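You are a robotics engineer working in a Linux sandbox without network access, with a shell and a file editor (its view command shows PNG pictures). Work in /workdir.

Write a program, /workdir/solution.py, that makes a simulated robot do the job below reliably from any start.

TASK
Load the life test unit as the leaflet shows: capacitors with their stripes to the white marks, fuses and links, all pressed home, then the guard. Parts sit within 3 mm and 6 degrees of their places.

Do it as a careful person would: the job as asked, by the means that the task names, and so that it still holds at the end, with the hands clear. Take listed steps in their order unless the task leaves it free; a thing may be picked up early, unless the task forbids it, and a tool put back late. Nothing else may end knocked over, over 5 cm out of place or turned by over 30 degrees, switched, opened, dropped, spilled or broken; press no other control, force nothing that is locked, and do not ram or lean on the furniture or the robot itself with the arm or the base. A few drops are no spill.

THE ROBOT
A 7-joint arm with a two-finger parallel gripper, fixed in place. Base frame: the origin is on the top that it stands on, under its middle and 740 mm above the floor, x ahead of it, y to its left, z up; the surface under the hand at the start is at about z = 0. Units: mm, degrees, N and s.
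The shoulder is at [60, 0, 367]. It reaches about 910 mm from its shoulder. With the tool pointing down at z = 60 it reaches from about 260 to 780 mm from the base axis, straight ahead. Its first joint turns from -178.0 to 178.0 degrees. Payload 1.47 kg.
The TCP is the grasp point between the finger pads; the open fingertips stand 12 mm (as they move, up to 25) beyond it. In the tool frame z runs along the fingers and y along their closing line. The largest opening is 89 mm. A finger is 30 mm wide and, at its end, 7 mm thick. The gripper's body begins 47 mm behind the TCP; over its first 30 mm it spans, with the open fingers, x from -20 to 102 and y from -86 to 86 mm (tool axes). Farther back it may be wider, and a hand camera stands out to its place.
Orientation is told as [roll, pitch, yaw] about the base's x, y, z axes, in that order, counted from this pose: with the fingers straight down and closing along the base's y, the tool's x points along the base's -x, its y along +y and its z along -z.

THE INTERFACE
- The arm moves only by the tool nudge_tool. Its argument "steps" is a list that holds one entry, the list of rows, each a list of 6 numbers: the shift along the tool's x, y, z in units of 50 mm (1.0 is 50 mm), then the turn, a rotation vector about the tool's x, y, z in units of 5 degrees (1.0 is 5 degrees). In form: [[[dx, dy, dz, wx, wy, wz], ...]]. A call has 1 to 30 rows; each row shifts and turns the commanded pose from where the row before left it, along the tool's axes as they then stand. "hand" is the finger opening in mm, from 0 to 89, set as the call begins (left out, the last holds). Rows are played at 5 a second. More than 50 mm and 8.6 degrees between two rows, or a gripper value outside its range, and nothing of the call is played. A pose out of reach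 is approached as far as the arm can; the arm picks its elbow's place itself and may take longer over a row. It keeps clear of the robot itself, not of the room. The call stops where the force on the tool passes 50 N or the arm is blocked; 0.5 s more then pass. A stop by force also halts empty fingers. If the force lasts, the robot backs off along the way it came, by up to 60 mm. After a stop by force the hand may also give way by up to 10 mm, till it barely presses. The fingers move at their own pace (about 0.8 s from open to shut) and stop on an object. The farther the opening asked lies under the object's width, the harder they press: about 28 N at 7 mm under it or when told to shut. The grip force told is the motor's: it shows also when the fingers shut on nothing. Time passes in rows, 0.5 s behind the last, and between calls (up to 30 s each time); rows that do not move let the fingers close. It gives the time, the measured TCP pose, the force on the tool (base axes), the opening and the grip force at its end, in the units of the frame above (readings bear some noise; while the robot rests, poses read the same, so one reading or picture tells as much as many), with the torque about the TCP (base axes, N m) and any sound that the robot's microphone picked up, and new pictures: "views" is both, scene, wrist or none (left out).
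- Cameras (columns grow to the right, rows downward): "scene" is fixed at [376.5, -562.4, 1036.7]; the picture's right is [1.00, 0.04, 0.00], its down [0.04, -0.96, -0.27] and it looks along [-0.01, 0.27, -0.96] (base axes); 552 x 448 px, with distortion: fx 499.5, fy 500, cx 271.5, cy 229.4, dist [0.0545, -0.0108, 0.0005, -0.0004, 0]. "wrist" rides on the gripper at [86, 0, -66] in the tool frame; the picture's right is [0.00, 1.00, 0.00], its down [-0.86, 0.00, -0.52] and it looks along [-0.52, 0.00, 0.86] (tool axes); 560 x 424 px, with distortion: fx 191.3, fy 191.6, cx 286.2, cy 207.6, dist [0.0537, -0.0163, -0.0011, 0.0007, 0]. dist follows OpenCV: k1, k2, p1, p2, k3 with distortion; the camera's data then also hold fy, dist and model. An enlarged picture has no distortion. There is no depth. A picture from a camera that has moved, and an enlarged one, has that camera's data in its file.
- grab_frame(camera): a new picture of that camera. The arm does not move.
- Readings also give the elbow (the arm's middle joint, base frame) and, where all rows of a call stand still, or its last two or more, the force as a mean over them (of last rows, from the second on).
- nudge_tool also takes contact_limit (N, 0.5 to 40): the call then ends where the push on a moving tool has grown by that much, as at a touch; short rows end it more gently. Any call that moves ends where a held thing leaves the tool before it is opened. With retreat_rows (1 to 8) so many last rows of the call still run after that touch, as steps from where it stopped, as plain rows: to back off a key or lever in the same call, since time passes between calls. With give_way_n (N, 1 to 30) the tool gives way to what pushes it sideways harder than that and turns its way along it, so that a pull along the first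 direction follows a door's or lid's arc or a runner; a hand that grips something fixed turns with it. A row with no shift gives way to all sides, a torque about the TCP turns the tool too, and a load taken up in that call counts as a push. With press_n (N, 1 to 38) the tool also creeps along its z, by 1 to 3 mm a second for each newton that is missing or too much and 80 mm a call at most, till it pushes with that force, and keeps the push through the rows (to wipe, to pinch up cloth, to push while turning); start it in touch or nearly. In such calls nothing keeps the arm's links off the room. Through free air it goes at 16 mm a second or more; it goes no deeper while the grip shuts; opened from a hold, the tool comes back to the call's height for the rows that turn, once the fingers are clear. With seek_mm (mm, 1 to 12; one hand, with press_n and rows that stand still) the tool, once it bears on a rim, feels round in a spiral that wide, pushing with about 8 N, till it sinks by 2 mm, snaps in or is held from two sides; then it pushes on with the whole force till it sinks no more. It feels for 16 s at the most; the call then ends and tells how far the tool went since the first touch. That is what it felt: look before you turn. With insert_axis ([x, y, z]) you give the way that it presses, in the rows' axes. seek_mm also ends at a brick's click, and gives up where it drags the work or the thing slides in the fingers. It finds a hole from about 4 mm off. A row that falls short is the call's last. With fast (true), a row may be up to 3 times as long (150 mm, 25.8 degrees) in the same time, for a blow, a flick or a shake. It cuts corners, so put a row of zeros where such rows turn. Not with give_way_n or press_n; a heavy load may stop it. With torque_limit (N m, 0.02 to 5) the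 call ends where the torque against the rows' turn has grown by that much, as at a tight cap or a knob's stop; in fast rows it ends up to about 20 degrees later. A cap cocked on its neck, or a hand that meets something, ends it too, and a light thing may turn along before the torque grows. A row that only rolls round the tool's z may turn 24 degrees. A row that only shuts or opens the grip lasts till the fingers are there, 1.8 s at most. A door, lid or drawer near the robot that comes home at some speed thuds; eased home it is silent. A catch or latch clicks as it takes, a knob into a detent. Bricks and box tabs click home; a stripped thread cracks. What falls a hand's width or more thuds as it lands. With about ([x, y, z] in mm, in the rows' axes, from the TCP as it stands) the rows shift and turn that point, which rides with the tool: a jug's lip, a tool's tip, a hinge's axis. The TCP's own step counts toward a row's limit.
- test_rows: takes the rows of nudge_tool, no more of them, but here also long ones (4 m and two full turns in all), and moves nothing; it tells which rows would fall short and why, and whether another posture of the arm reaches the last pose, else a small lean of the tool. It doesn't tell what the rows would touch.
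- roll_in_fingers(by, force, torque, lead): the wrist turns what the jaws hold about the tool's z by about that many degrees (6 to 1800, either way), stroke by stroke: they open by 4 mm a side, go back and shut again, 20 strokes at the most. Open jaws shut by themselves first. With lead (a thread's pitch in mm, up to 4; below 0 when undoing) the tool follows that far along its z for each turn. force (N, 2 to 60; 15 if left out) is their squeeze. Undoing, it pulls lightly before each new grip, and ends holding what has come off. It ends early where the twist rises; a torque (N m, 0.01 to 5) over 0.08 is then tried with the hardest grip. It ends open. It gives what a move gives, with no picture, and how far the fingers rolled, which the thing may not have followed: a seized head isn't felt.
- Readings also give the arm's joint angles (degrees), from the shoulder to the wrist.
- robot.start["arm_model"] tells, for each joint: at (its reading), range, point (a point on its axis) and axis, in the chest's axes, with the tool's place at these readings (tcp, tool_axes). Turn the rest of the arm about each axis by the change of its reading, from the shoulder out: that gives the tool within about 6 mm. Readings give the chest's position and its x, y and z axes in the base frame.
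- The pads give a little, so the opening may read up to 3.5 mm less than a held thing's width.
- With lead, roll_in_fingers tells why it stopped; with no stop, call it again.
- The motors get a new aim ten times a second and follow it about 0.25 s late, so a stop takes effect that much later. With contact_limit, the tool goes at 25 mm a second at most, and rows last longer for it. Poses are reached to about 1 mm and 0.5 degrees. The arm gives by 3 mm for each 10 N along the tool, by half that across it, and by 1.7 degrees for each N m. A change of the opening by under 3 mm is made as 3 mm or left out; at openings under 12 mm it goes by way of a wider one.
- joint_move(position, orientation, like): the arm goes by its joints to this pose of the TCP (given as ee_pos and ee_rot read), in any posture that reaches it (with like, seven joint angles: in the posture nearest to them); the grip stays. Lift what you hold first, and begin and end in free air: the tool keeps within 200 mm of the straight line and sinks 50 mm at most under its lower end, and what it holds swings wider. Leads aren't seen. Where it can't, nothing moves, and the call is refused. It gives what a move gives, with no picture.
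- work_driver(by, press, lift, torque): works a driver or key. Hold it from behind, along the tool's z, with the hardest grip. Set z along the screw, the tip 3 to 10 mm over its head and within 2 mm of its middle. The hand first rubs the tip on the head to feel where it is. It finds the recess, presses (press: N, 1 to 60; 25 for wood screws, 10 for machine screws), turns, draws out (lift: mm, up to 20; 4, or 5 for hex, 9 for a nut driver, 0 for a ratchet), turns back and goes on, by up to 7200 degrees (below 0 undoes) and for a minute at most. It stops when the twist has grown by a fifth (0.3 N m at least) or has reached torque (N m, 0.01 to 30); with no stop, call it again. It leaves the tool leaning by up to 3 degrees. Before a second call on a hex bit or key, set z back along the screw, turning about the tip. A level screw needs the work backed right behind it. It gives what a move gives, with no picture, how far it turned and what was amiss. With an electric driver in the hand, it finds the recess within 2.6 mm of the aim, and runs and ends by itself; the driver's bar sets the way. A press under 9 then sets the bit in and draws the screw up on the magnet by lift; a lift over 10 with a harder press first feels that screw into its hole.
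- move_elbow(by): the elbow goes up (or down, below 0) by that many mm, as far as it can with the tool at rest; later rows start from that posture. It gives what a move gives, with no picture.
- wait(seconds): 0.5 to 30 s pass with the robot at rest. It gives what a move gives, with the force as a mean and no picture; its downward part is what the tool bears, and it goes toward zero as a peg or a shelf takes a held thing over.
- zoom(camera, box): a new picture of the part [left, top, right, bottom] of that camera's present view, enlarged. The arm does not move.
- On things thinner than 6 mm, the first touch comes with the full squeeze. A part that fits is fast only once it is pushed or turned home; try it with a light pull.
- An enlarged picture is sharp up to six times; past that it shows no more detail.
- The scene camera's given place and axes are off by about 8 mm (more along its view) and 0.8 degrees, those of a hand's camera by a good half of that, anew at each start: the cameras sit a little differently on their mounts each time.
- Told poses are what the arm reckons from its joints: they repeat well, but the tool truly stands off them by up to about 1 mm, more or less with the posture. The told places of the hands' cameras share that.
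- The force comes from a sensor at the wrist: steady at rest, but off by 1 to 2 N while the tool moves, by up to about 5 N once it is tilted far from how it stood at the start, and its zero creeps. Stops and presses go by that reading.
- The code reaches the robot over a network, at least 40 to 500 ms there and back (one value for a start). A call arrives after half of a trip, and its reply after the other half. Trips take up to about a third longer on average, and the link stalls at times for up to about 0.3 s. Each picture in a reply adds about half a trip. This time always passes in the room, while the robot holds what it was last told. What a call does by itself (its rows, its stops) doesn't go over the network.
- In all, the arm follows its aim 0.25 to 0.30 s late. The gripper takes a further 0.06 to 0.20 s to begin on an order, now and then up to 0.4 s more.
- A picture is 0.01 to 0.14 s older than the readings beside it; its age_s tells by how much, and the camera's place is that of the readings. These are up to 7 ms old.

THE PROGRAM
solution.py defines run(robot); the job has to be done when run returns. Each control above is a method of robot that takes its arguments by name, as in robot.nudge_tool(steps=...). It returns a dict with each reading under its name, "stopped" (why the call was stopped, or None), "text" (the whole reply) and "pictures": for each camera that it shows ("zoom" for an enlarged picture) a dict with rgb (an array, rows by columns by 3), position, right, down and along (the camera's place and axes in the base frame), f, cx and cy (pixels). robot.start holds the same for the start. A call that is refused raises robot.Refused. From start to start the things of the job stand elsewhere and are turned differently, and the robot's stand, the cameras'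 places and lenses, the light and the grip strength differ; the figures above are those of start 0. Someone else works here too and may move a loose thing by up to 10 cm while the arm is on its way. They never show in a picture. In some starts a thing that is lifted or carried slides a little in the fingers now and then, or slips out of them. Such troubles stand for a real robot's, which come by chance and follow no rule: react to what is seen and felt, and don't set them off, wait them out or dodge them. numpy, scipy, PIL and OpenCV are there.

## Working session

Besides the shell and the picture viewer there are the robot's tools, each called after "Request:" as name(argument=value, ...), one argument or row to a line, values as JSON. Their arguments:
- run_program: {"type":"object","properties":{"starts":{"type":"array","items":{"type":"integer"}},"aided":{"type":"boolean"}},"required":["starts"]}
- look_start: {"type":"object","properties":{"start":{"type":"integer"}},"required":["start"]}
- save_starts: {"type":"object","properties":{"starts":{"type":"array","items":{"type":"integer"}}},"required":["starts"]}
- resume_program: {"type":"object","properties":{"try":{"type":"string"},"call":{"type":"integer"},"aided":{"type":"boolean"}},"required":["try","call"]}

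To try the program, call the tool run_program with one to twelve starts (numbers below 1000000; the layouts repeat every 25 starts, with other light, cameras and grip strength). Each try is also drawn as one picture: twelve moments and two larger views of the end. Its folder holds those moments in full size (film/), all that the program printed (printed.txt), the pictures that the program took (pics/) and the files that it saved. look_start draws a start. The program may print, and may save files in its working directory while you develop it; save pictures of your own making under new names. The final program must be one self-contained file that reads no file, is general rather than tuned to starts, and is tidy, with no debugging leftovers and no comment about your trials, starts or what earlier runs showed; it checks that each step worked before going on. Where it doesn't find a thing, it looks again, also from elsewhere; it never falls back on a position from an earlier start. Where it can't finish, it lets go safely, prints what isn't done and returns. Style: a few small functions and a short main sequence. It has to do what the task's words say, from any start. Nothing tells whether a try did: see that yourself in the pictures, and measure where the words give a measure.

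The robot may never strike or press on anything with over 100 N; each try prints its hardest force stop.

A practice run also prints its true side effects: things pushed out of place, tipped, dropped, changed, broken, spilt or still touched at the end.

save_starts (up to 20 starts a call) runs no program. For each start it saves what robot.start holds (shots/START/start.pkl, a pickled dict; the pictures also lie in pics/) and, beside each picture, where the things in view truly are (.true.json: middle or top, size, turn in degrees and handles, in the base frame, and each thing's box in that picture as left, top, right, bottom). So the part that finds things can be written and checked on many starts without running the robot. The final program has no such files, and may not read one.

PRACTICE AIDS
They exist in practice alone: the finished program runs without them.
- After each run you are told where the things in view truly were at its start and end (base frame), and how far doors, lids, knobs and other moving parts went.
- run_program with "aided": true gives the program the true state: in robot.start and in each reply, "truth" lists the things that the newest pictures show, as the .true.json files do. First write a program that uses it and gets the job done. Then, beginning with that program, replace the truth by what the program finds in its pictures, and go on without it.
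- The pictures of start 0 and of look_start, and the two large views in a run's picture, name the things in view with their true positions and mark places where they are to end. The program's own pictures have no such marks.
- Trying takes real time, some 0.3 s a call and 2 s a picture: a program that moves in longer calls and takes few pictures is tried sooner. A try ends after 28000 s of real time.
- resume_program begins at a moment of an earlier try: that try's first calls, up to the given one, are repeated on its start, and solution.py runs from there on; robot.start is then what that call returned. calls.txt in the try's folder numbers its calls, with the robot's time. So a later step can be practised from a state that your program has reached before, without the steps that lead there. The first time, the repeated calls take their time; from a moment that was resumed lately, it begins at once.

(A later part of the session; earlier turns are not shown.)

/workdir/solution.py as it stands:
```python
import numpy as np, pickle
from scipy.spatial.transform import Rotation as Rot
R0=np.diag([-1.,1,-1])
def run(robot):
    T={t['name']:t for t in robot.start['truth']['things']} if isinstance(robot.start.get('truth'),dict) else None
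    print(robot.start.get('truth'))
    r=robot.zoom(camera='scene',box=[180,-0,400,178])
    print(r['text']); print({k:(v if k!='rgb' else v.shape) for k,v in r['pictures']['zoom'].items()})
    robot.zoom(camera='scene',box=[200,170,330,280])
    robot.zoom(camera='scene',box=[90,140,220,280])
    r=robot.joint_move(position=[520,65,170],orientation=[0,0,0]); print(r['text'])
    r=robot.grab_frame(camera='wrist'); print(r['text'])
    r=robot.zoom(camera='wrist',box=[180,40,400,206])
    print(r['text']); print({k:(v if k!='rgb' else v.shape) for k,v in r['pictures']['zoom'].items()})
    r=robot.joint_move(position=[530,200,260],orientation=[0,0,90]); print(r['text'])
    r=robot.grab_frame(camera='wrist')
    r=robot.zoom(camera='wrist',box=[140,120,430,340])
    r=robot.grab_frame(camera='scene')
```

Request:
run_program(
  starts=[3],
  aided=true,
)

```text
start 3: the program ran to its end; ended at 9 s after 10 calls; force stops 0; side effects: none; picture: runs/004_start3/film.png
truly, at the start (base frame, mm): life test unit middle [490.0, 65.0, 30.0], turned 0.0 degrees; clear guard middle [733.0, 180.0, 48.0], turned 0.0 degrees; blue test capacitor middle [221.0, 171.0, 27.0], turned 10.0 degrees; brown test capacitor middle [395.0, 294.0, 12.0], turned 62.0 degrees; blue test capacitor middle [373.0, 199.0, 27.0], turned 67.0 degrees; brown test capacitor middle [175.0, 9.0, 25.0], turned -8.0 degrees; blue test capacitor middle [286.0, 2.0, 27.0], turned 99.0 degrees; brown test capacitor middle [172.0, 112.0, 25.0], turned 88.0 degrees; yellow plug-in fuse middle [681.0, 277.0, 5.0], turned 4.0 degrees; red plug-in fuse middle [710.0, 34.0, 17.0], turned -47.0 degrees; orange plug-in fuse middle [480.0, -72.0, 10.0], turned -2.0 degrees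; white link plug middle [555.0, 241.0, 18.0], turned -172.0 degrees; white link plug middle [660.0, -71.0, 15.0], turned 0.0 degrees; leaflet middle [532.0, 428.0, 133.0], turned 4.0 degrees; red test lead middle [85.0, 356.0, 3.0]
truly, at the end (base frame, mm): life test unit middle [490.0, 65.0, 30.0], turned 0.0 degrees; clear guard middle [733.0, 180.0, 48.0], turned 0.0 degrees; blue test capacitor middle [221.0, 171.0, 27.0], turned 10.0 degrees; brown test capacitor middle [395.0, 294.0, 12.0], turned 62.0 degrees; blue test capacitor middle [373.0, 199.0, 27.0], turned 67.0 degrees; brown test capacitor middle [175.0, 9.0, 25.0], turned -8.0 degrees; blue test capacitor middle [286.0, 2.0, 27.0], turned 99.0 degrees; brown test capacitor middle [172.0, 112.0, 25.0], turned 88.0 degrees; yellow plug-in fuse middle [681.0, 277.0, 5.0], turned 4.0 degrees; red plug-in fuse middle [710.0, 34.0, 17.0], turned -47.0 degrees; orange plug-in fuse middle [480.0, -72.0, 10.0], turned -2.0 degrees; white link plug middle [555.0, 241.0, 18.0], turned -172.0 degrees; white link plug middle [660.0, -71.0, 15.0], turned 0.0 degrees; life test kit board middle [490.0, 95.0, 13.0], turned 0.0 degrees; leaflet middle [532.0, 428.0, 133.0], turned 4.0 degrees; black banana plug middle [875.0, 202.0, 6.0], turned 0.0 degrees
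w': 99.0, 'tilt': 90, 'foot_top_z': [8.0, 46.0]}, {'name': 'brown test capacitor', 'centre': [172.0, 112.0, 25.0], 'size': [25.0, 25.0, 38.0], 'yaw': 88.0, 'tilt': 90, 'foot_top_z': [7.0, 42.0]}, {'name': 'yellow plug-in fuse', 'centre': [681.0, 277.0, 5.0], 'size': [29.0, 9.0, 32.0], 'yaw': 4.0, 'tilt': 90, 'foot_top_z': [0.0, 9.0]}, {'name': 'red plug-in fuse', 'centre': [710.0, 34.0, 17.0], 'size': [29.0, 9.0, 32.0], 'yaw': -47.0, 'tilt': 90, 'foot_top_z': [12.0, 21.0]}, {'name': 'orange plug-in fuse', 'centre': [480.0, -72.0, 10.0], 'size': [29.0, 9.0, 32.0], 'yaw': -2.0, 'tilt': 111, 'foot_top_z': [0.0, 20.0]}, {'name': 'white link plug', 'centre': [555.0, 241.0, 18.0], 'size': [30.0, 11.0, 34.0], 'yaw': -172.0, 'tilt': 90, 'foot_top_z': [12.0, 23.0]}, {'name': 'white link plug', 'centre': [660.0, -71.0, 15.0], 'size': [30.0, 11.0, 34.0], 'yaw': 0.0, 'tilt': 127, 'foot_top_z': [0.0, 29.0]}, {'name': 'leaflet', 'centre': [532.0, 428.0, 133.0], 'size': [420.0, 193.0, 265.0], 'yaw': 4.0, 'tilt': 0, 'foot_top_z': [0.0, 265.0]}, {'name': 'red test lead', 'centre': [85.0, 356.0, 3.0], 'corners': [[100.0, 467.0, 2.0], [70.0, 467.0, 2.0], [65.0, 233.0, 6.0], [105.0, 233.0, 6.0]], 'top_z': 6.0}]
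2.52 times; it has an f, cx and cy of its own
{'position': array([ 472.2, -263.5,  964.1]), 'right': array([ 0.9969, -0.0785,  0.    ]), 'down': array([-0.074 , -0.9402, -0.3325]), 'along': array([ 0.0261,  0.3315, -0.9431]), 'f': 1193.5, 'cx': 229.6, 'cy': 572.1, 'age_s': 0.036, 'rgb': (449, 552, 3)}
time: 3.0
ee_pos: [519.5, 64.9, 169.6]
ee_rot: [-0.1, 0.0, 0.2]
ft_force: [0.0, 0.1, 0.0]
wrist_torque: [-0.01, 0.0, 0.0]
width: 88.7
grasp_force: 0.0
joint angles: [-52.9, 28.0, 62.5, 127.3, -36.2, 45.1, -146.3]
elbow: [193.0, -99.0, 614.1]
chest position: [0.1, 0.1, 366.9]
chest axes: [[1.0, -0.0001, 0.0], [0.0001, 1.0, 0.0], [0.0, 0.0, 1.0]]
taken
2.58 times; it has an f, cx and cy of its own
{'position': array([432.8,  64.4, 234.6]), 'right': array([-0.0013,  1.    , -0.0022]), 'down': array([0.8569, 0.0023, 0.5155]), 'along': array([ 0.5155, -0.0011, -0.8569]), 'f': 494.5, 'cx': 270.8, 'cy': 421.2, 'age_s': 0.026, 'rgb': (420, 560, 3)}
time: 8.8
ee_pos: [530.0, 199.7, 260.0]
ee_rot: [0.0, 0.2, 90.2]
ft_force: [0.0, 0.0, 0.0]
wrist_torque: [0.0, -0.02, 0.0]
width: 88.7
grasp_force: 0.0
joint angles: [51.1, 13.5, -29.9, 113.6, 7.9, 55.0, 107.2]
elbow: [150.9, 70.8, 641.0]
chest position: [0.1, 0.1, 366.9]
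chest axes: [[1.0, 0.0, 0.0], [0.0, 1.0, 0.0], [0.0, 0.0, 1.0]]
```

```bash
cd /workdir; ls -R runs/004_start3; cat runs/004_start3/calls.txt; python3 - <<'E'
import cv2,glob,numpy as np
fs=sorted(f for f in glob.glob('/workdir/runs/004_start3/pics/*.png'))
ims=[cv2.resize(cv2.imread(f),(560,430)) for f in fs if '000_' not in f]
print(fs)
while len(ims)%3: ims.append(ims[0]*0)
cv2.imwrite('/workdir/dev/a.png',np.vstack([np.hstack(ims[i:i+3]) for i in range(0,len(ims),3)]))
E
```

```text
runs/004_start3:
calls.txt
film
film.png
pics
printed.txt
solution.py

runs/004_start3/film:
00_0s.png
01_0s.png
02_9s.png
03_9s.png
04_9s.png
05_9s.png
06_9s.png
07_9s.png
08_9s.png
09_9s.png
10_9s.png
11_9s.png

runs/004_start3/pics:
000_scene.json
000_scene.png
000_wrist.json
000_wrist.png
001_zoom.json
001_zoom.png
002_zoom.json
002_zoom.png
003_zoom.json
003_zoom.png
005_wrist.json
005_wrist.png
006_zoom.json
006_zoom.png
009_wrist.json
009_wrist.png
010_zoom.json
010_zoom.png
011_scene.json
011_scene.png
1 0.1 s zoom
2 0.1 s zoom
3 0.2 s zoom
4 3.0 s joint_move
5 3.0 s grab_frame
6 3.1 s zoom
7 8.8 s joint_move
8 8.8 s grab_frame
9 8.9 s zoom
10 9.0 s grab_frame
['/workdir/runs/004_start3/pics/000_scene.png', '/workdir/runs/004_start3/pics/000_wrist.png', '/workdir/runs/004_start3/pics/001_zoom.png', '/workdir/runs/004_start3/pics/002_zoom.png', '/workdir/runs/004_start3/pics/003_zoom.png', '/workdir/runs/004_start3/pics/005_wrist.png', '/workdir/runs/004_start3/pics/006_zoom.png', '/workdir/runs/004_start3/pics/009_wrist.png', '/workdir/runs/004_start3/pics/010_zoom.png', '/workdir/runs/004_start3/pics/011_scene.png']
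```

View /workdir/dev/a.png

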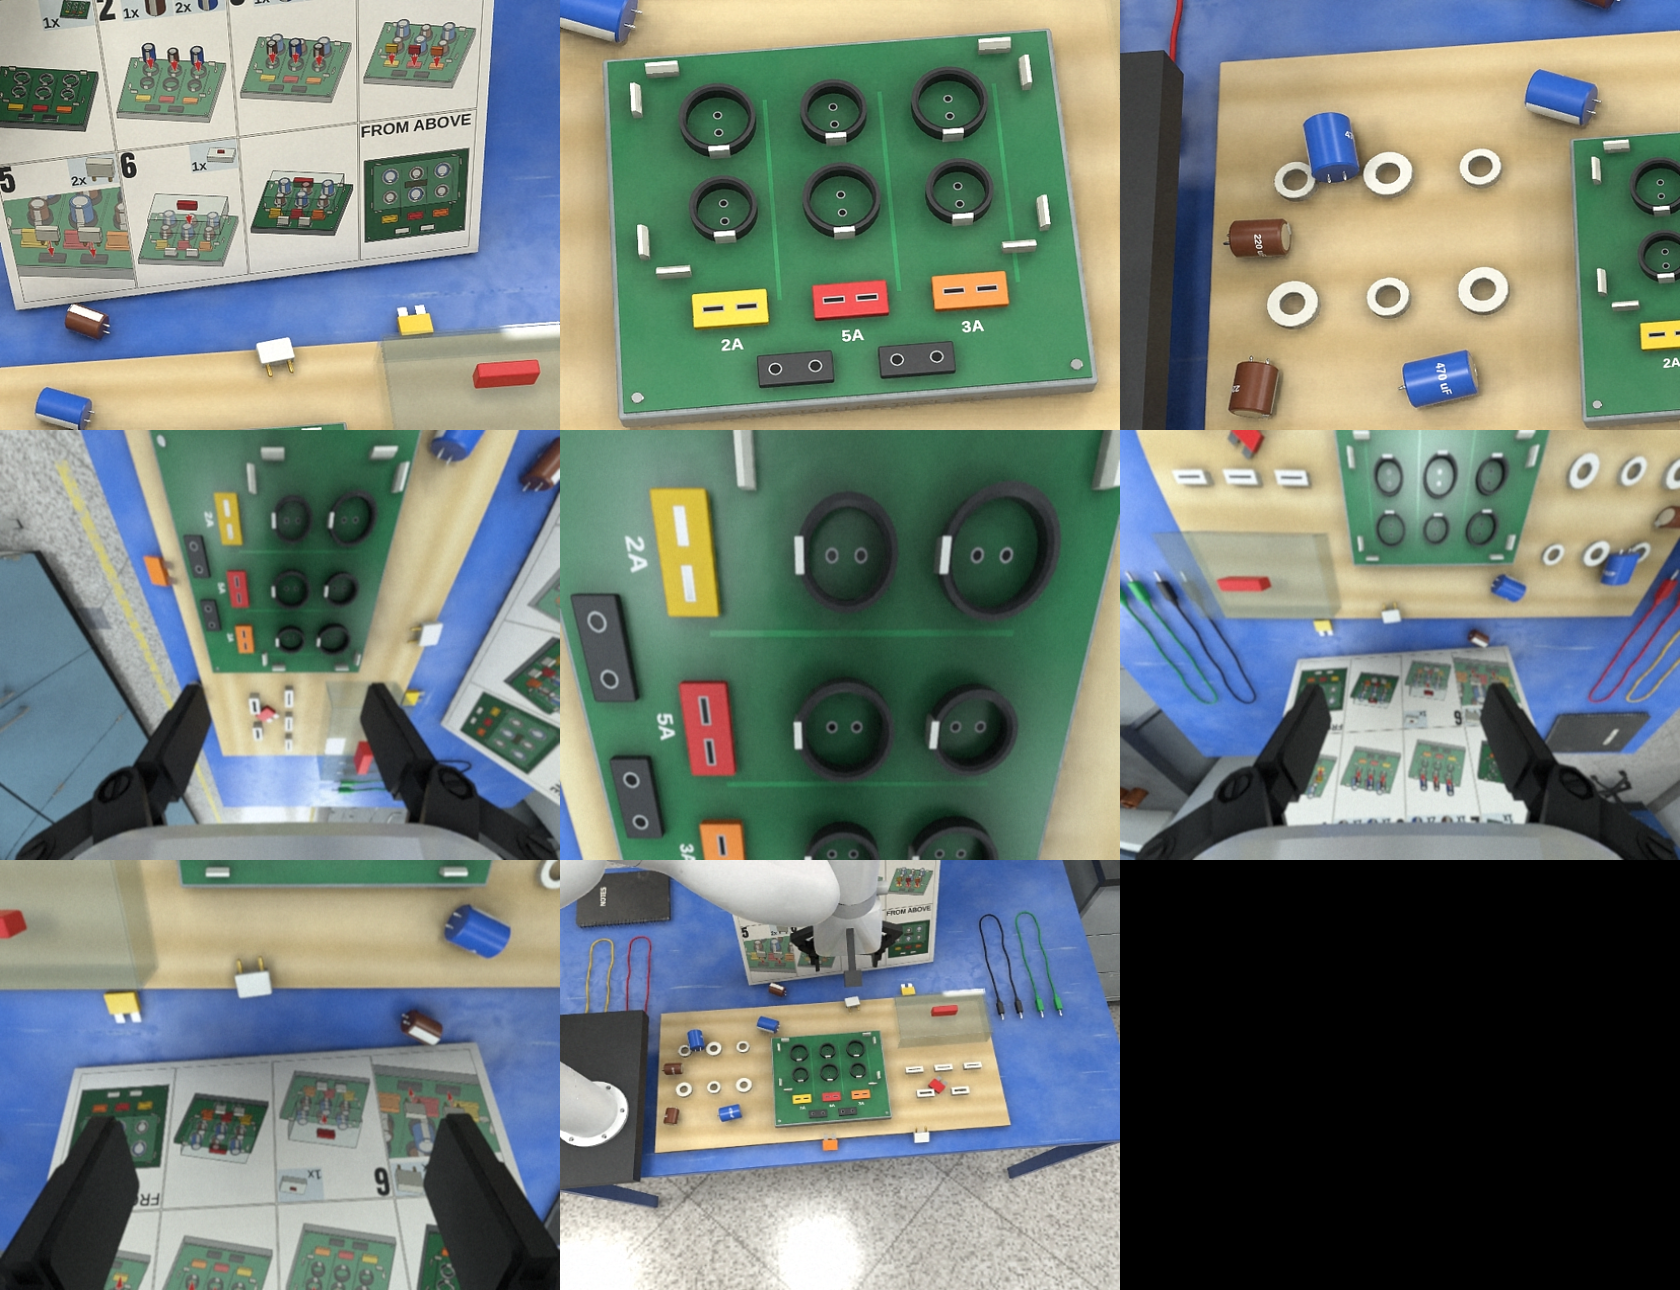

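View /workdir/runs/004_start3/film.png

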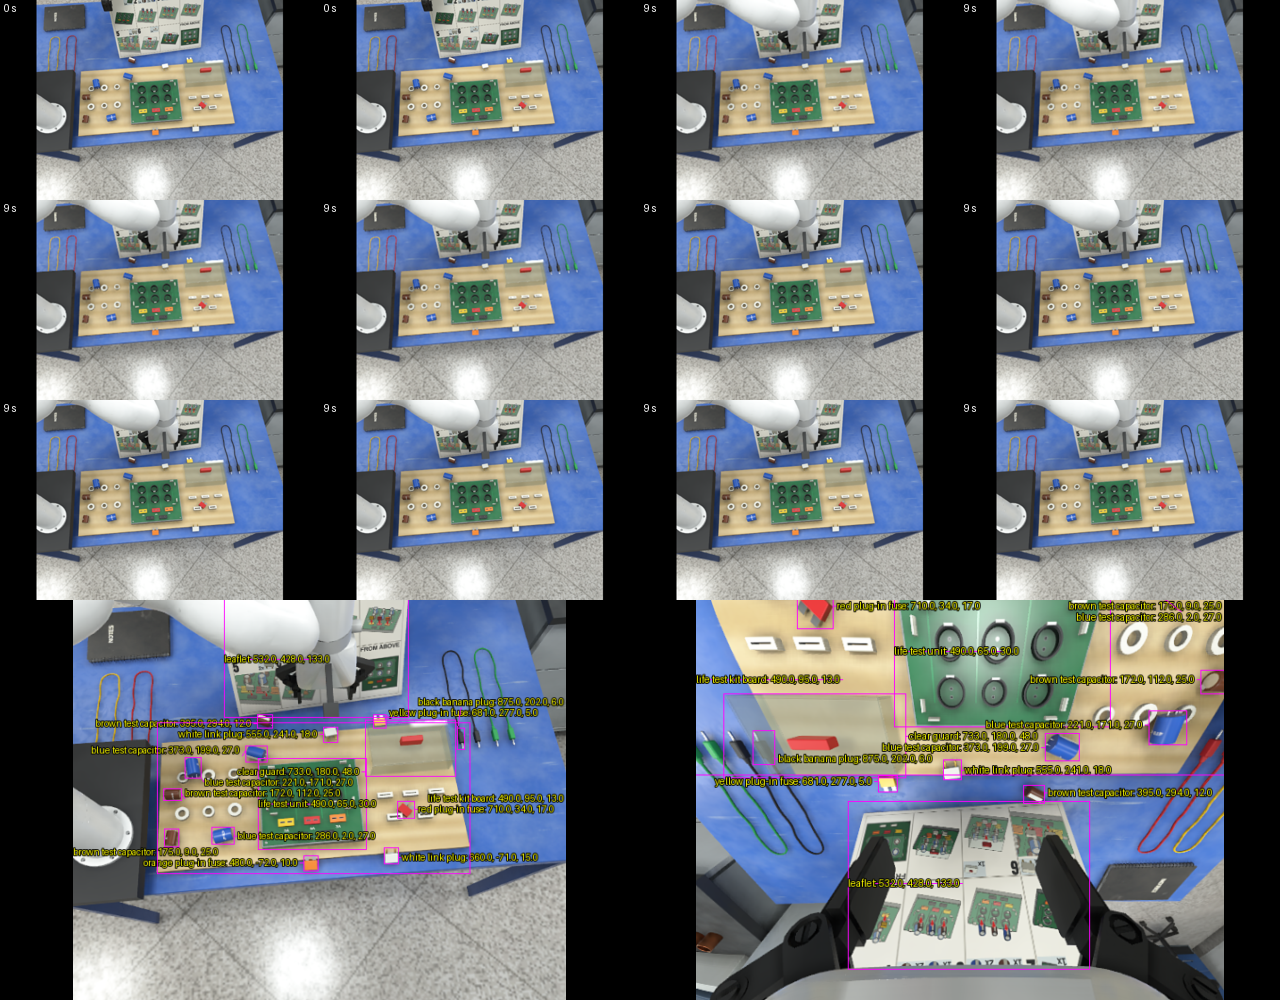

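```bash
cd /workdir; cat > dev/base.py <<'E'
import numpy as np, cv2, pickle, time
from scipy.spatial.transform import Rotation as Rot
DOWN=np.diag([-1.,1,-1])
def pose(R=np.eye(3),p=(0,0,0)):
    T=np.eye(4);T[:3,:3]=R;T[:3,3]=p;return T
def inv(T):
    return pose(T[:3,:3].T,-T[:3,:3].T@T[:3,3])
def rot(ax,deg): return Rot.from_euler(ax,deg,degrees=True).as_matrix()
def tool_of(r): return pose(rot('xyz',r['ee_rot'])@DOWN,r['ee_pos'])
def rpy(T): return Rot.from_matrix(T[:3,:3]@DOWN.T).as_euler('xyz',degrees=True).tolist()
def rows_to(A,B,mm=25,deg=6):
    D=inv(A)@B; w=Rot.from_matrix(D[:3,:3]).as_rotvec()
    n=int(max(1,np.ceil(np.linalg.norm(D[:3,3])/mm),np.ceil(np.degrees(np.linalg.norm(w))/deg)))
    rows=[]
    for i in range(n):
        R=Rot.from_rotvec(w*i/n).as_matrix()
        rows.append([*(R.T@D[:3,3]/n/50),*(np.degrees(w)/n/5)])
    return [[float(v) for v in r] for r in rows]
class Bot:
    def __init__(s,robot): s.r=robot; s.last=robot.start; s.log=[]
    def call(s,name,**k):
        t=time.time(); r=getattr(s.r,name)(**k)
        if 'ee_pos' in r: s.last=r
        s.log.append((name,k,r,s.T,time.time()-t)); return r
    @property
    def T(s): return tool_of(s.last)
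    def jm(s,T,**k): return s.call('joint_move',position=T[:3,3].tolist(),orientation=rpy(T),**k)
    def line(s,T,mm=25,deg=6,**k):
        rows=rows_to(s.T,T,mm,deg)
        for i in range(0,len(rows),30): r=s.call('nudge_tool',steps=[rows[i:i+30]],**k)
        return r
    def hand(s,w): return s.call('nudge_tool',steps=[[[0]*6]],hand=w)
    def zoom_at(s,cam,P,z):
        c=s.r.start['pictures'][cam]; h,w=c['rgb'].shape[:2]
        C=pose(np.c_[c['right'],c['down'],c['along']],c['position'])
        if cam=='wrist': C=s.T@inv(tool_of(s.r.start))@C
        q=(inv(C)@np.r_[P,1])[:3]; u=q[:2]/q[2]; r2=u@u; u=u*(1+c['dist'][0]*r2+c['dist'][1]*r2*r2)*c['f']+[c['cx'],c['cy']]
        hw=np.array([w,h])/z/2; u=np.clip(u,hw,[w,h]-hw)
        return s.call('zoom',camera=cam,box=[float(v) for v in (*(u-hw),*(u+hw))])
    def save(s,n='log.pkl'): pickle.dump((s.r.start,s.log),open(n,'wb'))
    def show(s,tag=''):
        r=s.last; print(tag,'t',r['time'],r['ee_pos'],r['ee_rot'],'F',r['ft_force'],'w',r['width'],r['grasp_force'],'stop',r['stopped'])
CAM=pose(np.c_[[0,1,0],[-.8572,0,-.515],[-.515,0,.8572]],[86,0,-66])
def view_pose(P,yaw,pitch,dist,off=20):
    """tool pose with the camera looking at P, seen `off` degrees above its axis"""
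    R=rot('z',yaw)@rot('y',pitch)@DOWN
    d=R@CAM[:3,:3]@np.array([0,-np.sin(np.radians(off)),np.cos(np.radians(off))])
    return pose(R,np.array(P)-d*dist-R@CAM[:3,3])
E
cat > dev/e1.py <<'E'
def run(robot):
    b=Bot(robot)
    b.hand(89)
    for bx in ([165,60,265,141],[230,55,330,136],[290,40,390,121],[200,0,300,81],[290,0,390,81]):
        b.call('zoom',camera='scene',box=bx)
    for yaw,pitch,d in ((0,0,300),(90,10,300),(-90,10,300),(170,20,300),(0,-25,280)):
        b.jm(view_pose([490,65,35],yaw,pitch,d)); b.show()
        b.zoom_at('wrist',[490,65,35],2.6)
    for yaw in (0,90):
      for P in ([435,110,35],[490,5,35]):
        b.jm(view_pose(P,yaw,0,190)); b.show()
        b.zoom_at('wrist',P,3.5)
    for P in ([286,2,27],[373,199,27],[555,241,18],[480,-72,10],[710,34,17],[660,-71,15],[733,180,60],[320,100,20]):
      for yaw,pitch in ((0,0),(70,-15)):
        try: b.jm(view_pose(P,yaw,pitch,200 if P[2]<50 else 280)); b.show()
        except robot.Refused as e: print(P,e); continue
        b.zoom_at('wrist',P,6 if P[2]<50 else 2.6)
    b.jm(pose(DOWN,[450,0,150]))
    for P in ([150,0,25],[200,0,25],[250,0,25],[850,0,25]):
        for pit in (0,45 if P[0]<400 else -45):
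            T=pose(rot('y',pit)@DOWN,P)
            r=robot.test_rows(steps=[rows_to(b.T,T,45,8)]); print(P,pit,r['text'])
    print([(l[0],round(l[4],1)) for l in b.log])
    b.save()
E
cat dev/base.py dev/e1.py > solution.py
```

```text
(no output)
```

Request:
run_program(
  starts=[3],
)

```text
start 3: the program ran to its end; ended at 78 s after 64 calls; force stops 0; side effects: none; picture: runs/005_start3/film.png
truly, at the start (base frame, mm): life test unit middle [490.0, 65.0, 30.0], turned 0.0 degrees; clear guard middle [733.0, 180.0, 48.0], turned 0.0 degrees; blue test capacitor middle [221.0, 171.0, 27.0], turned 10.0 degrees; brown test capacitor middle [395.0, 294.0, 12.0], turned 62.0 degrees; blue test capacitor middle [373.0, 199.0, 27.0], turned 67.0 degrees; brown test capacitor middle [175.0, 9.0, 25.0], turned -8.0 degrees; blue test capacitor middle [286.0, 2.0, 27.0], turned 99.0 degrees; brown test capacitor middle [172.0, 112.0, 25.0], turned 88.0 degrees; yellow plug-in fuse middle [681.0, 277.0, 5.0], turned 4.0 degrees; red plug-in fuse middle [710.0, 34.0, 17.0], turned -47.0 degrees; orange plug-in fuse middle [480.0, -72.0, 10.0], turned -2.0 degrees; white link plug middle [555.0, 241.0, 18.0], turned -172.0 degrees; white link plug middle [660.0, -71.0, 15.0], turned 0.0 degrees; leaflet middle [532.0, 428.0, 133.0], turned 4.0 degrees; red test lead middle [85.0, 356.0, 3.0]
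truly, at the end (base frame, mm): life test unit middle [490.0, 65.0, 30.0], turned 0.0 degrees; clear guard middle [733.0, 180.0, 48.0], turned 0.0 degrees; brown test capacitor middle [395.0, 294.0, 12.0], turned 62.0 degrees; blue test capacitor middle [373.0, 199.0, 27.0], turned 67.0 degrees; blue test capacitor middle [286.0, 2.0, 27.0], turned 99.0 degrees; yellow plug-in fuse middle [681.0, 277.0, 5.0], turned 4.0 degrees; red plug-in fuse middle [710.0, 34.0, 17.0], turned -47.0 degrees; orange plug-in fuse middle [480.0, -72.0, 10.0], turned -2.0 degrees; white link plug middle [555.0, 241.0, 18.0], turned -172.0 degrees; white link plug middle [660.0, -71.0, 15.0], turned 0.0 degrees; life test kit board middle [490.0, 95.0, 13.0], turned 0.0 degrees; leaflet middle [532.0, 428.0, 133.0], turned 4.0 degrees
ne
 t 67.3 [663.9, -59.5, 153.3] [-0.2, -14.7, 70.2] F [-0.3, 0.1, 0.0] w 88.7 0.0 stop None
[733, 180, 60] it found no way there; nothing moved
 t 68.6 [725.0, 158.8, 270.1] [0.0, -14.7, 69.7] F [-0.1, 0.1, 0.2] w 88.7 0.2 stop None
 t 72.1 [367.2, 99.6, 151.0] [0.0, 0.1, 0.2] F [0.0, 0.1, 0.0] w 88.7 0.1 stop None
 t 74.7 [323.9, 112.0, 158.1] [-0.1, -15.0, 70.0] F [-0.4, 0.2, 0.0] w 88.7 0.0 stop None
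[150, 0, 25] 0 would fall short: row 6, 7, 8 (row 6: the arm would meet the robot's body; short by 28.0 mm and 0.0 degrees; no clear posture reaches the last pose from here)
[150, 0, 25] 45 would fall short: row 8 (row 8: the arm would meet the robot's body; short by 23.0 mm and 3.0 degrees; no clear posture reaches the last pose from here; it does with the tool turned by [-7.0, 11.0, 7.0] degrees about the base axes)
[200, 0, 25] 0 would fall short: row 6, 7 (row 6: the arm would meet the robot's body; short by 20.0 mm and 0.0 degrees; no clear posture reaches the last pose from here; it does with the tool turned by [0.0, 30.0, 0.0] degrees about the base axes)
[200, 0, 25] 45 every row is in reach
[250, 0, 25] 0 every row is in reach
[250, 0, 25] 45 every row is in reach
[850, 0, 25] 0 would fall short: row 5, 6, 7, 8, 9, 10 (row 5: the arm is stretched; short by 17.0 mm and 0.0 degrees; no clear posture reaches the last pose from here)
[850, 0, 25] -45 would fall short: row 10 (row 10: the arm is stretched; short by 43.0 mm and 4.0 degrees; another posture of the arm reaches the last pose)
[('nudge_tool', 0.5), ('zoom', 0.4), ('zoom', 0.3), ('zoom', 0.3), ('zoom', 0.3), ('zoom', 0.3), ('joint_move', 1.5), ('zoom', 0.5), ('joint_move', 4.2), ('zoom', 0.6), ('joint_move', 2.6), ('zoom', 0.4), ('joint_move', 1.8), ('zoom', 0.6), ('joint_move', 2.5), ('zoom', 0.6), ('joint_move', 1.8), ('zoom', 0.6), ('joint_move', 0.9), ('zoom', 0.4), ('joint_move', 3.9), ('zoom', 0.6), ('joint_move', 0.8), ('zoom', 0.4), ('joint_move', 1.4), ('zoom', 0.4), ('joint_move', 1.5), ('zoom', 0.6), ('joint_move', 1.9), ('zoom', 0.5), ('joint_move', 1.7), ('zoom', 0.6), ('joint_move', 3.4), ('zoom', 0.6), ('joint_move', 3.6), ('zoom', 0.6), ('joint_move', 1.3), ('zoom', 0.5), ('joint_move', 1.4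), ('zoom', 0.5), ('joint_move', 1.7), ('zoom', 0.7), ('joint_move', 1.4), ('zoom', 0.6), ('joint_move', 1.3), ('zoom', 0.5), ('joint_move', 1.3), ('zoom', 0.6), ('joint_move', 0.8), ('zoom', 0.5), ('joint_move', 2.2), ('zoom', 0.5), ('joint_move', 1.8), ('zoom', 0.6), ('joint_move', 1.6)]
```

```bash
cd /workdir; d=$(ls -d runs/* | tail -1); ls $d $d/pics | head -90 | tr '\n' ' '; tail -n 14 $d/printed.txt
```

```text
runs/005_start3: calls.txt film film.png log.pkl pics printed.txt solution.py  runs/005_start3/pics: 000_scene.json 000_scene.png 000_wrist.json 000_wrist.png 002_zoom.json 002_zoom.png 003_zoom.json 003_zoom.png 004_zoom.json 004_zoom.png 005_zoom.json 005_zoom.png 006_zoom.json 006_zoom.png 008_zoom.json 008_zoom.png 011_zoom.json 011_zoom.png 013_zoom.json 013_zoom.png 016_zoom.json 016_zoom.png 018_zoom.json 018_zoom.png 021_zoom.json 021_zoom.png 023_zoom.json 023_zoom.png 026_zoom.json 026_zoom.png 028_zoom.json 028_zoom.png 030_zoom.json 030_zoom.png 033_zoom.json 033_zoom.png 035_zoom.json 035_zoom.png 038_zoom.json 038_zoom.png 041_zoom.json 041_zoom.png 044_zoom.json 044_zoom.png 046_zoom.json 046_zoom.png 048_zoom.json 048_zoom.png 051_zoom.json 051_zoom.png 053_zoom.json 053_zoom.png 055_zoom.json 055_zoom.png 058_zoom.json 058_zoom.png 061_zoom.json 061_zoom.png 063_zoom.json 063_zoom.png 066_zoom.json 066_zoom.png  t 67.3 [663.9, -59.5, 153.3] [-0.2, -14.7, 70.2] F [-0.3, 0.1, 0.0] w 88.7 0.0 stop None
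[733, 180, 60] it found no way there; nothing moved
 t 68.6 [725.0, 158.8, 270.1] [0.0, -14.7, 69.7] F [-0.1, 0.1, 0.2] w 88.7 0.2 stop None
 t 72.1 [367.2, 99.6, 151.0] [0.0, 0.1, 0.2] F [0.0, 0.1, 0.0] w 88.7 0.1 stop None
 t 74.7 [323.9, 112.0, 158.1] [-0.1, -15.0, 70.0] F [-0.4, 0.2, 0.0] w 88.7 0.0 stop None
[150, 0, 25] 0 would fall short: row 6, 7, 8 (row 6: the arm would meet the robot's body; short by 28.0 mm and 0.0 degrees; no clear posture reaches the last pose from here)
[150, 0, 25] 45 would fall short: row 8 (row 8: the arm would meet the robot's body; short by 23.0 mm and 3.0 degrees; no clear posture reaches the last pose from here; it does with the tool turned by [-7.0, 11.0, 7.0] degrees about the base axes)
[200, 0, 25] 0 would fall short: row 6, 7 (row 6: the arm would meet the robot's body; short by 20.0 mm and 0.0 degrees; no clear posture reaches the last pose from here; it does with the tool turned by [0.0, 30.0, 0.0] degrees about the base axes)
[200, 0, 25] 45 every row is in reach
[250, 0, 25] 0 every row is in reach
[250, 0, 25] 45 every row is in reach
[850, 0, 25] 0 would fall short: row 5, 6, 7, 8, 9, 10 (row 5: the arm is stretched; short by 17.0 mm and 0.0 degrees; no clear posture reaches the last pose from here)
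[850, 0, 25] -45 would fall short: row 10 (row 10: the arm is stretched; short by 43.0 mm and 4.0 degrees; another posture of the arm reaches the last pose)
[('nudge_tool', 0.5), ('zoom', 0.4), ('zoom', 0.3), ('zoom', 0.3), ('zoom', 0.3), ('zoom', 0.3), ('joint_move', 1.5), ('zoom', 0.5), ('joint_move', 4.2), ('zoom', 0.6), ('joint_move', 2.6), ('zoom', 0.4), ('joint_move', 1.8), ('zoom', 0.6), ('joint_move', 2.5), ('zoom', 0.6), ('joint_move', 1.8), ('zoom', 0.6), ('joint_move', 0.9), ('zoom', 0.4), ('joint_move', 3.9), ('zoom', 0.6), ('joint_move', 0.8), ('zoom', 0.4), ('joint_move', 1.4), ('zoom', 0.4), ('joint_move', 1.5), ('zoom', 0.6), ('joint_move', 1.9), ('zoom', 0.5), ('joint_move', 1.7), ('zoom', 0.6), ('joint_move', 3.4), ('zoom', 0.6), ('joint_move', 3.6), ('zoom', 0.6), ('joint_move', 1.3), ('zoom', 0.5), ('joint_move', 1.4), ('zoom', 0.5), ('joint_move', 1.7), ('zoom', 0.7), ('joint_move', 1.4), ('zoom', 0.6), ('joint_move', 1.3), ('zoom', 0.5), ('joint_move', 1.3), ('zoom', 0.6), ('joint_move', 0.8), ('zoom', 0.5), ('joint_move', 2.2), ('zoom', 0.5), ('joint_move', 1.8), ('zoom', 0.6), ('joint_move', 1.6)]
```

```bash
cd /workdir; cat > dev/sheet.py <<'E'
import cv2,sys,glob,numpy as np
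# sheet.py out cols width files...
out,cols,w=sys.argv[1],int(sys.argv[2]),int(sys.argv[3])
ims=[]
for f in sys.argv[4:]:
    im=cv2.resize(cv2.imread(f),(w,int(w*.76)),interpolation=cv2.INTER_AREA); cv2.putText(im,f.split('/')[-1][:-4][:18],(3,14),0,.5,(255,0,255),1); ims.append(im)
while len(ims)%cols: ims.append(ims[0]*0)
cv2.imwrite(out,np.vstack([np.hstack(ims[i:i+cols]) for i in range(0,len(ims),cols)]))
E
p=runs/005_start3/pics; python3 dev/sheet.py dev/a.png 3 552 $p/00[2-6]_zoom.png $p/008_zoom.png; python3 dev/sheet.py dev/b.png 4 420 $p/03[0358]_zoom.png $p/04*_zoom.png $p/05*_zoom.png $p/06*_zoom.png
```

```text
(no output)
```

View /workdir/dev/a.png

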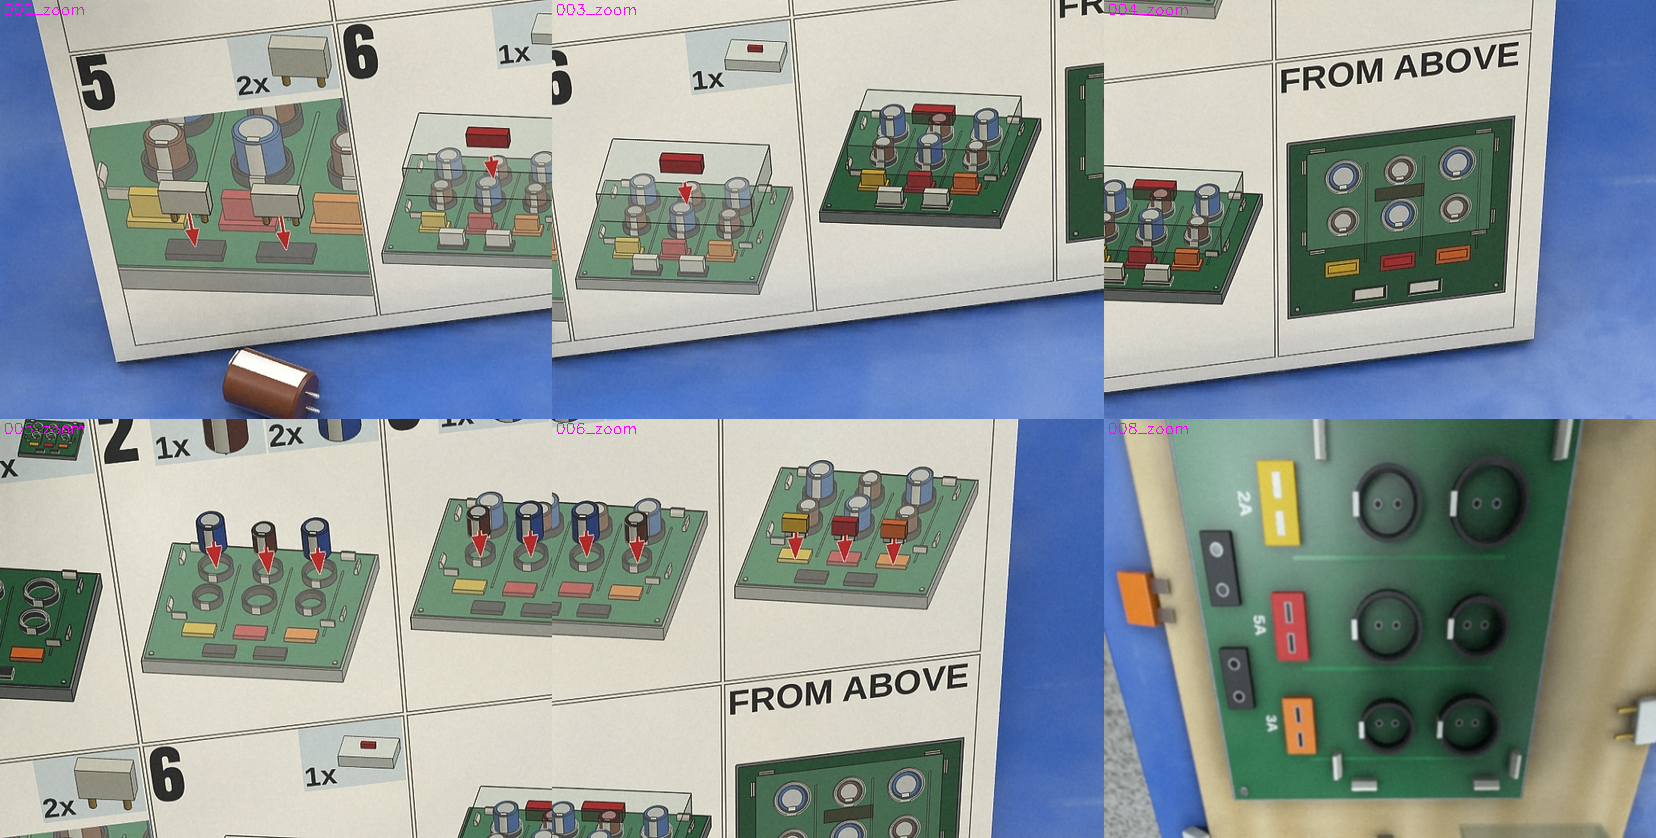

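View /workdir/dev/b.png

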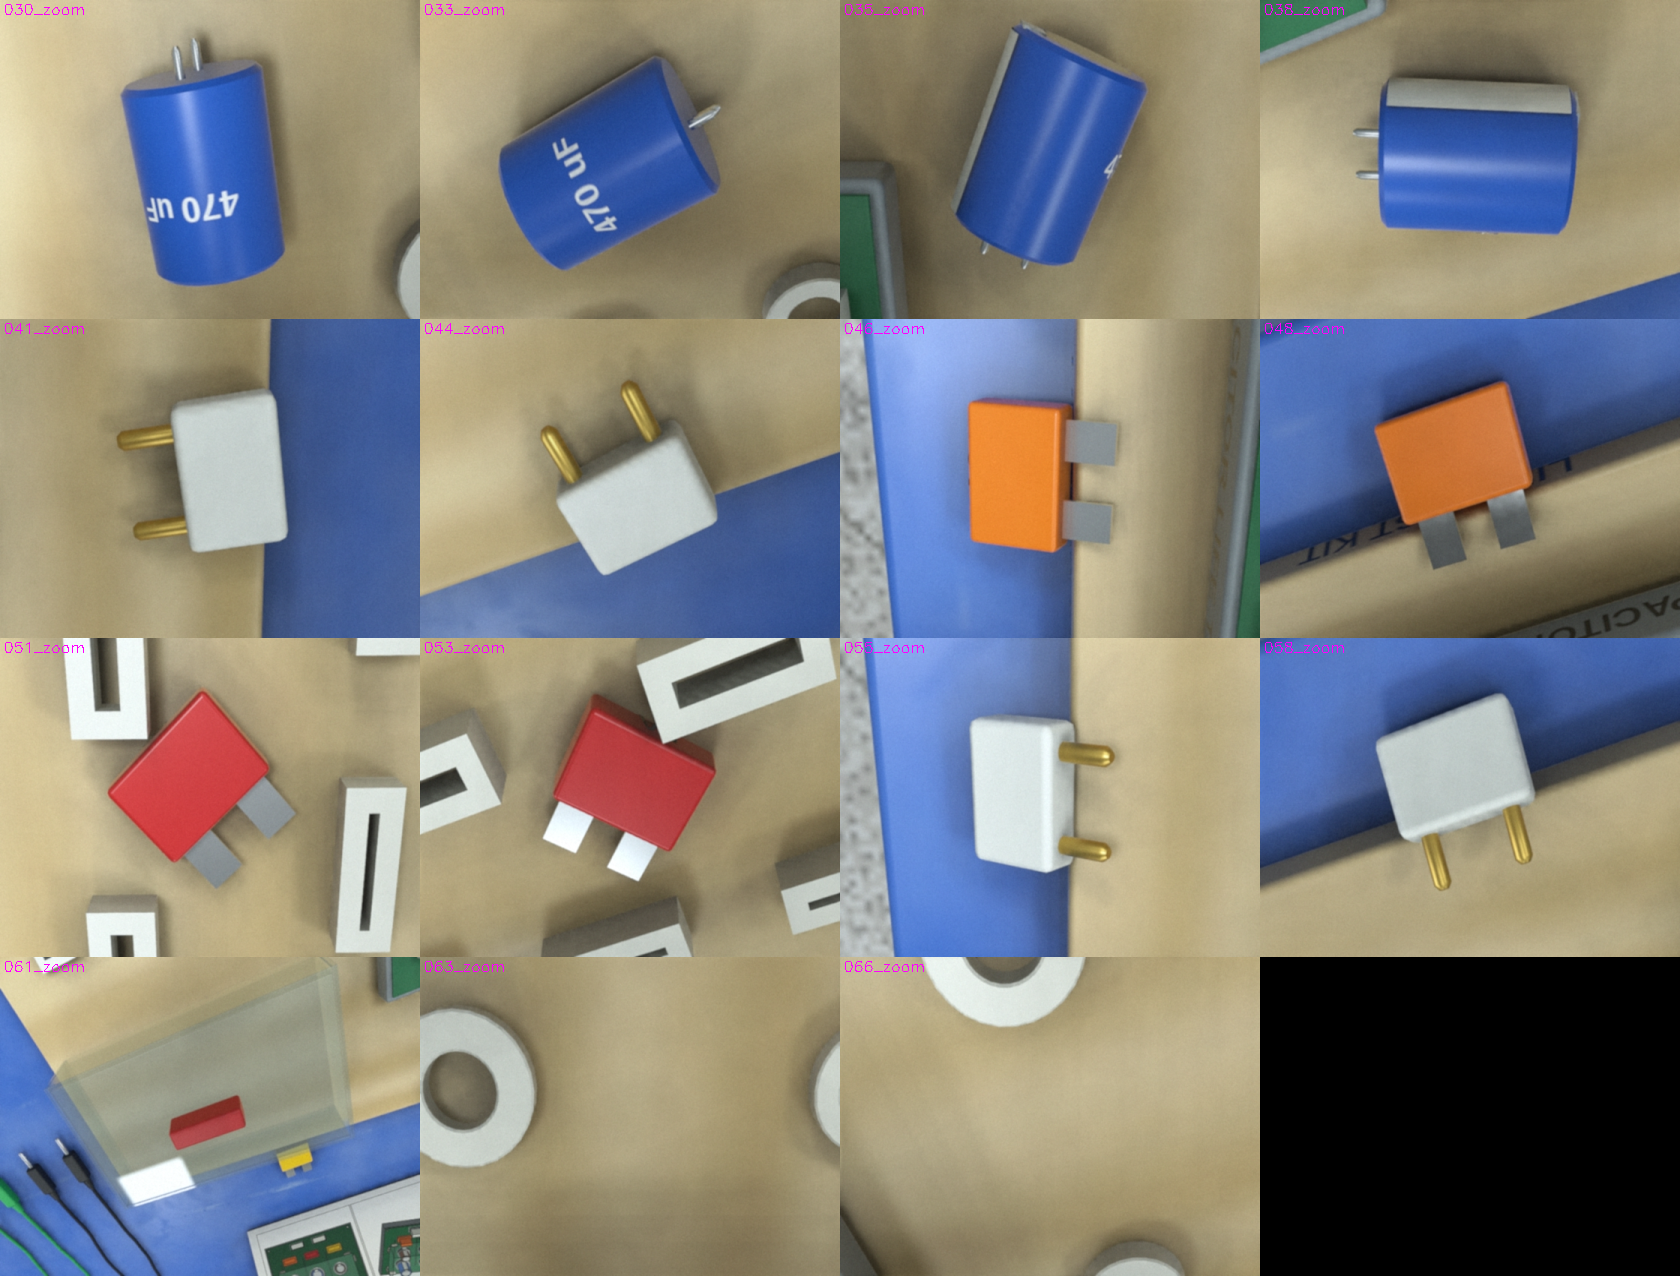

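```bash
cd /workdir; cat > dev/ut.py <<'E'
import sys; sys.path.insert(0,'/workdir/dev')
from base import *
def campose(p): 
    R=np.c_[p['right'],p['down'],p['along']]; return pose(Rot.from_matrix(R).as_matrix(),p['position'])
def proj(p,C,P):
    q=(np.asarray(P,float)-C[:3,3])@C[:3,:3]; u=q[...,:2]/q[...,2:]
    if 'dist' in p:
        r2=(u*u).sum(-1,keepdims=True); u=u*(1+p['dist'][0]*r2+p['dist'][1]*r2*r2)
    return u*p['f']+[p['cx'],p['cy']]
def rect(p,C,x0,x1,y0,y1,z,s):
    X,Y=np.meshgrid(np.arange(x0,x1,1/s),np.arange(y1,y0,-1/s))
    u=proj(p,C,np.dstack([X,Y,X*0+z])).astype('f4')
    return cv2.remap(p['rgb'],u[...,0],u[...,1],cv2.INTER_LINEAR)
def zooms(run):
    st,log=pickle.load(open(f'/workdir/runs/{run}/log.pkl','rb'))
    return st,[(l[1]['camera'],l[2]['pictures']['zoom'],l[3]) for l in log if l[0]=='zoom']
def wr(n,im): cv2.imwrite('/workdir/dev/'+n,im[:,:,::-1])
E
cat > dev/t.py <<'E'
from ut import *
st,Z=zooms('005_start3')
W=[z for z in Z if z[0]=='wrist']
for c,p,T in W[:9]: print(np.round(inv(T)@campose(p),4)[:3].ravel(),p['f'],p['cx'],p['cy'])
ims=[rect(p,campose(p),365,615,-45,175,33,2) for c,p,T in W[:9]]
wr('a.png',np.vstack([np.hstack(ims[i:i+3]) for i in (0,3,6)]))
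E
cd dev; python3 t.py
```

```text
[-8.000e-04 -8.565e-01 -5.161e-01  8.640e+01  1.000e+00 -7.000e-04
 -4.000e-04 -5.000e-01 -0.000e+00 -5.161e-01  8.565e-01 -6.490e+01] 504.6 281.2 388.6
[-9.00000e-04 -8.55700e-01 -5.17500e-01  8.67598e+01  1.00000e+00
 -1.60000e-03  9.00000e-04  1.00000e-01 -1.60000e-03 -5.17500e-01
  8.55700e-01 -6.50940e+01] 504.6 279.0 389.6
[-2.10000e-03 -8.55600e-01 -5.17700e-01  8.53609e+01  1.00000e+00
 -1.10000e-03 -2.30000e-03 -2.59700e-01  1.40000e-03 -5.17700e-01
  8.55600e-01 -6.48632e+01] 504.8 280.2 388.5
[-1.00000e-03 -8.55800e-01 -5.17300e-01  8.59252e+01  1.00000e+00
 -1.10000e-03 -1.00000e-04  8.07000e-02 -5.00000e-04 -5.17300e-01
  8.55800e-01 -6.52468e+01] 504.8 280.9 390.1
[-1.20000e-03 -8.56900e-01 -5.15400e-01  8.70068e+01  1.00000e+00
 -5.00000e-04 -1.50000e-03 -1.72500e-01  1.00000e-03 -5.15400e-01
  8.56900e-01 -6.51782e+01] 504.8 280.7 388.8
[-1.70000e-03 -8.56600e-01 -5.16000e-01  8.67887e+01  1.00000e+00
 -1.40000e-03 -1.10000e-03 -2.83300e-01  2.00000e-04 -5.16000e-01
  8.56600e-01 -6.49522e+01] 675.3 280.2 451.6
[-5.00000e-04 -8.56200e-01 -5.16600e-01  8.65872e+01  1.00000e+00
 -4.00000e-04 -4.00000e-04 -4.87000e-02  2.00000e-04 -5.16600e-01
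  8.56200e-01 -6.48512e+01] 675.3 275.9 453.1
[-1.20000e-03 -8.55800e-01 -5.17200e-01  8.66000e+01  1.00000e+00
 -1.60000e-03  4.00000e-04 -8.71000e-02 -1.20000e-03 -5.17200e-01
  8.55800e-01 -6.47003e+01] 675.3 281.1 448.3
[-2.70000e-03 -8.56100e-01 -5.16900e-01  8.67865e+01  1.00000e+00
 -2.80000e-03 -6.00000e-04  2.79100e-01 -1.00000e-03 -5.16900e-01
  8.56100e-01 -6.51510e+01] 675.3 281.1 450.6
```

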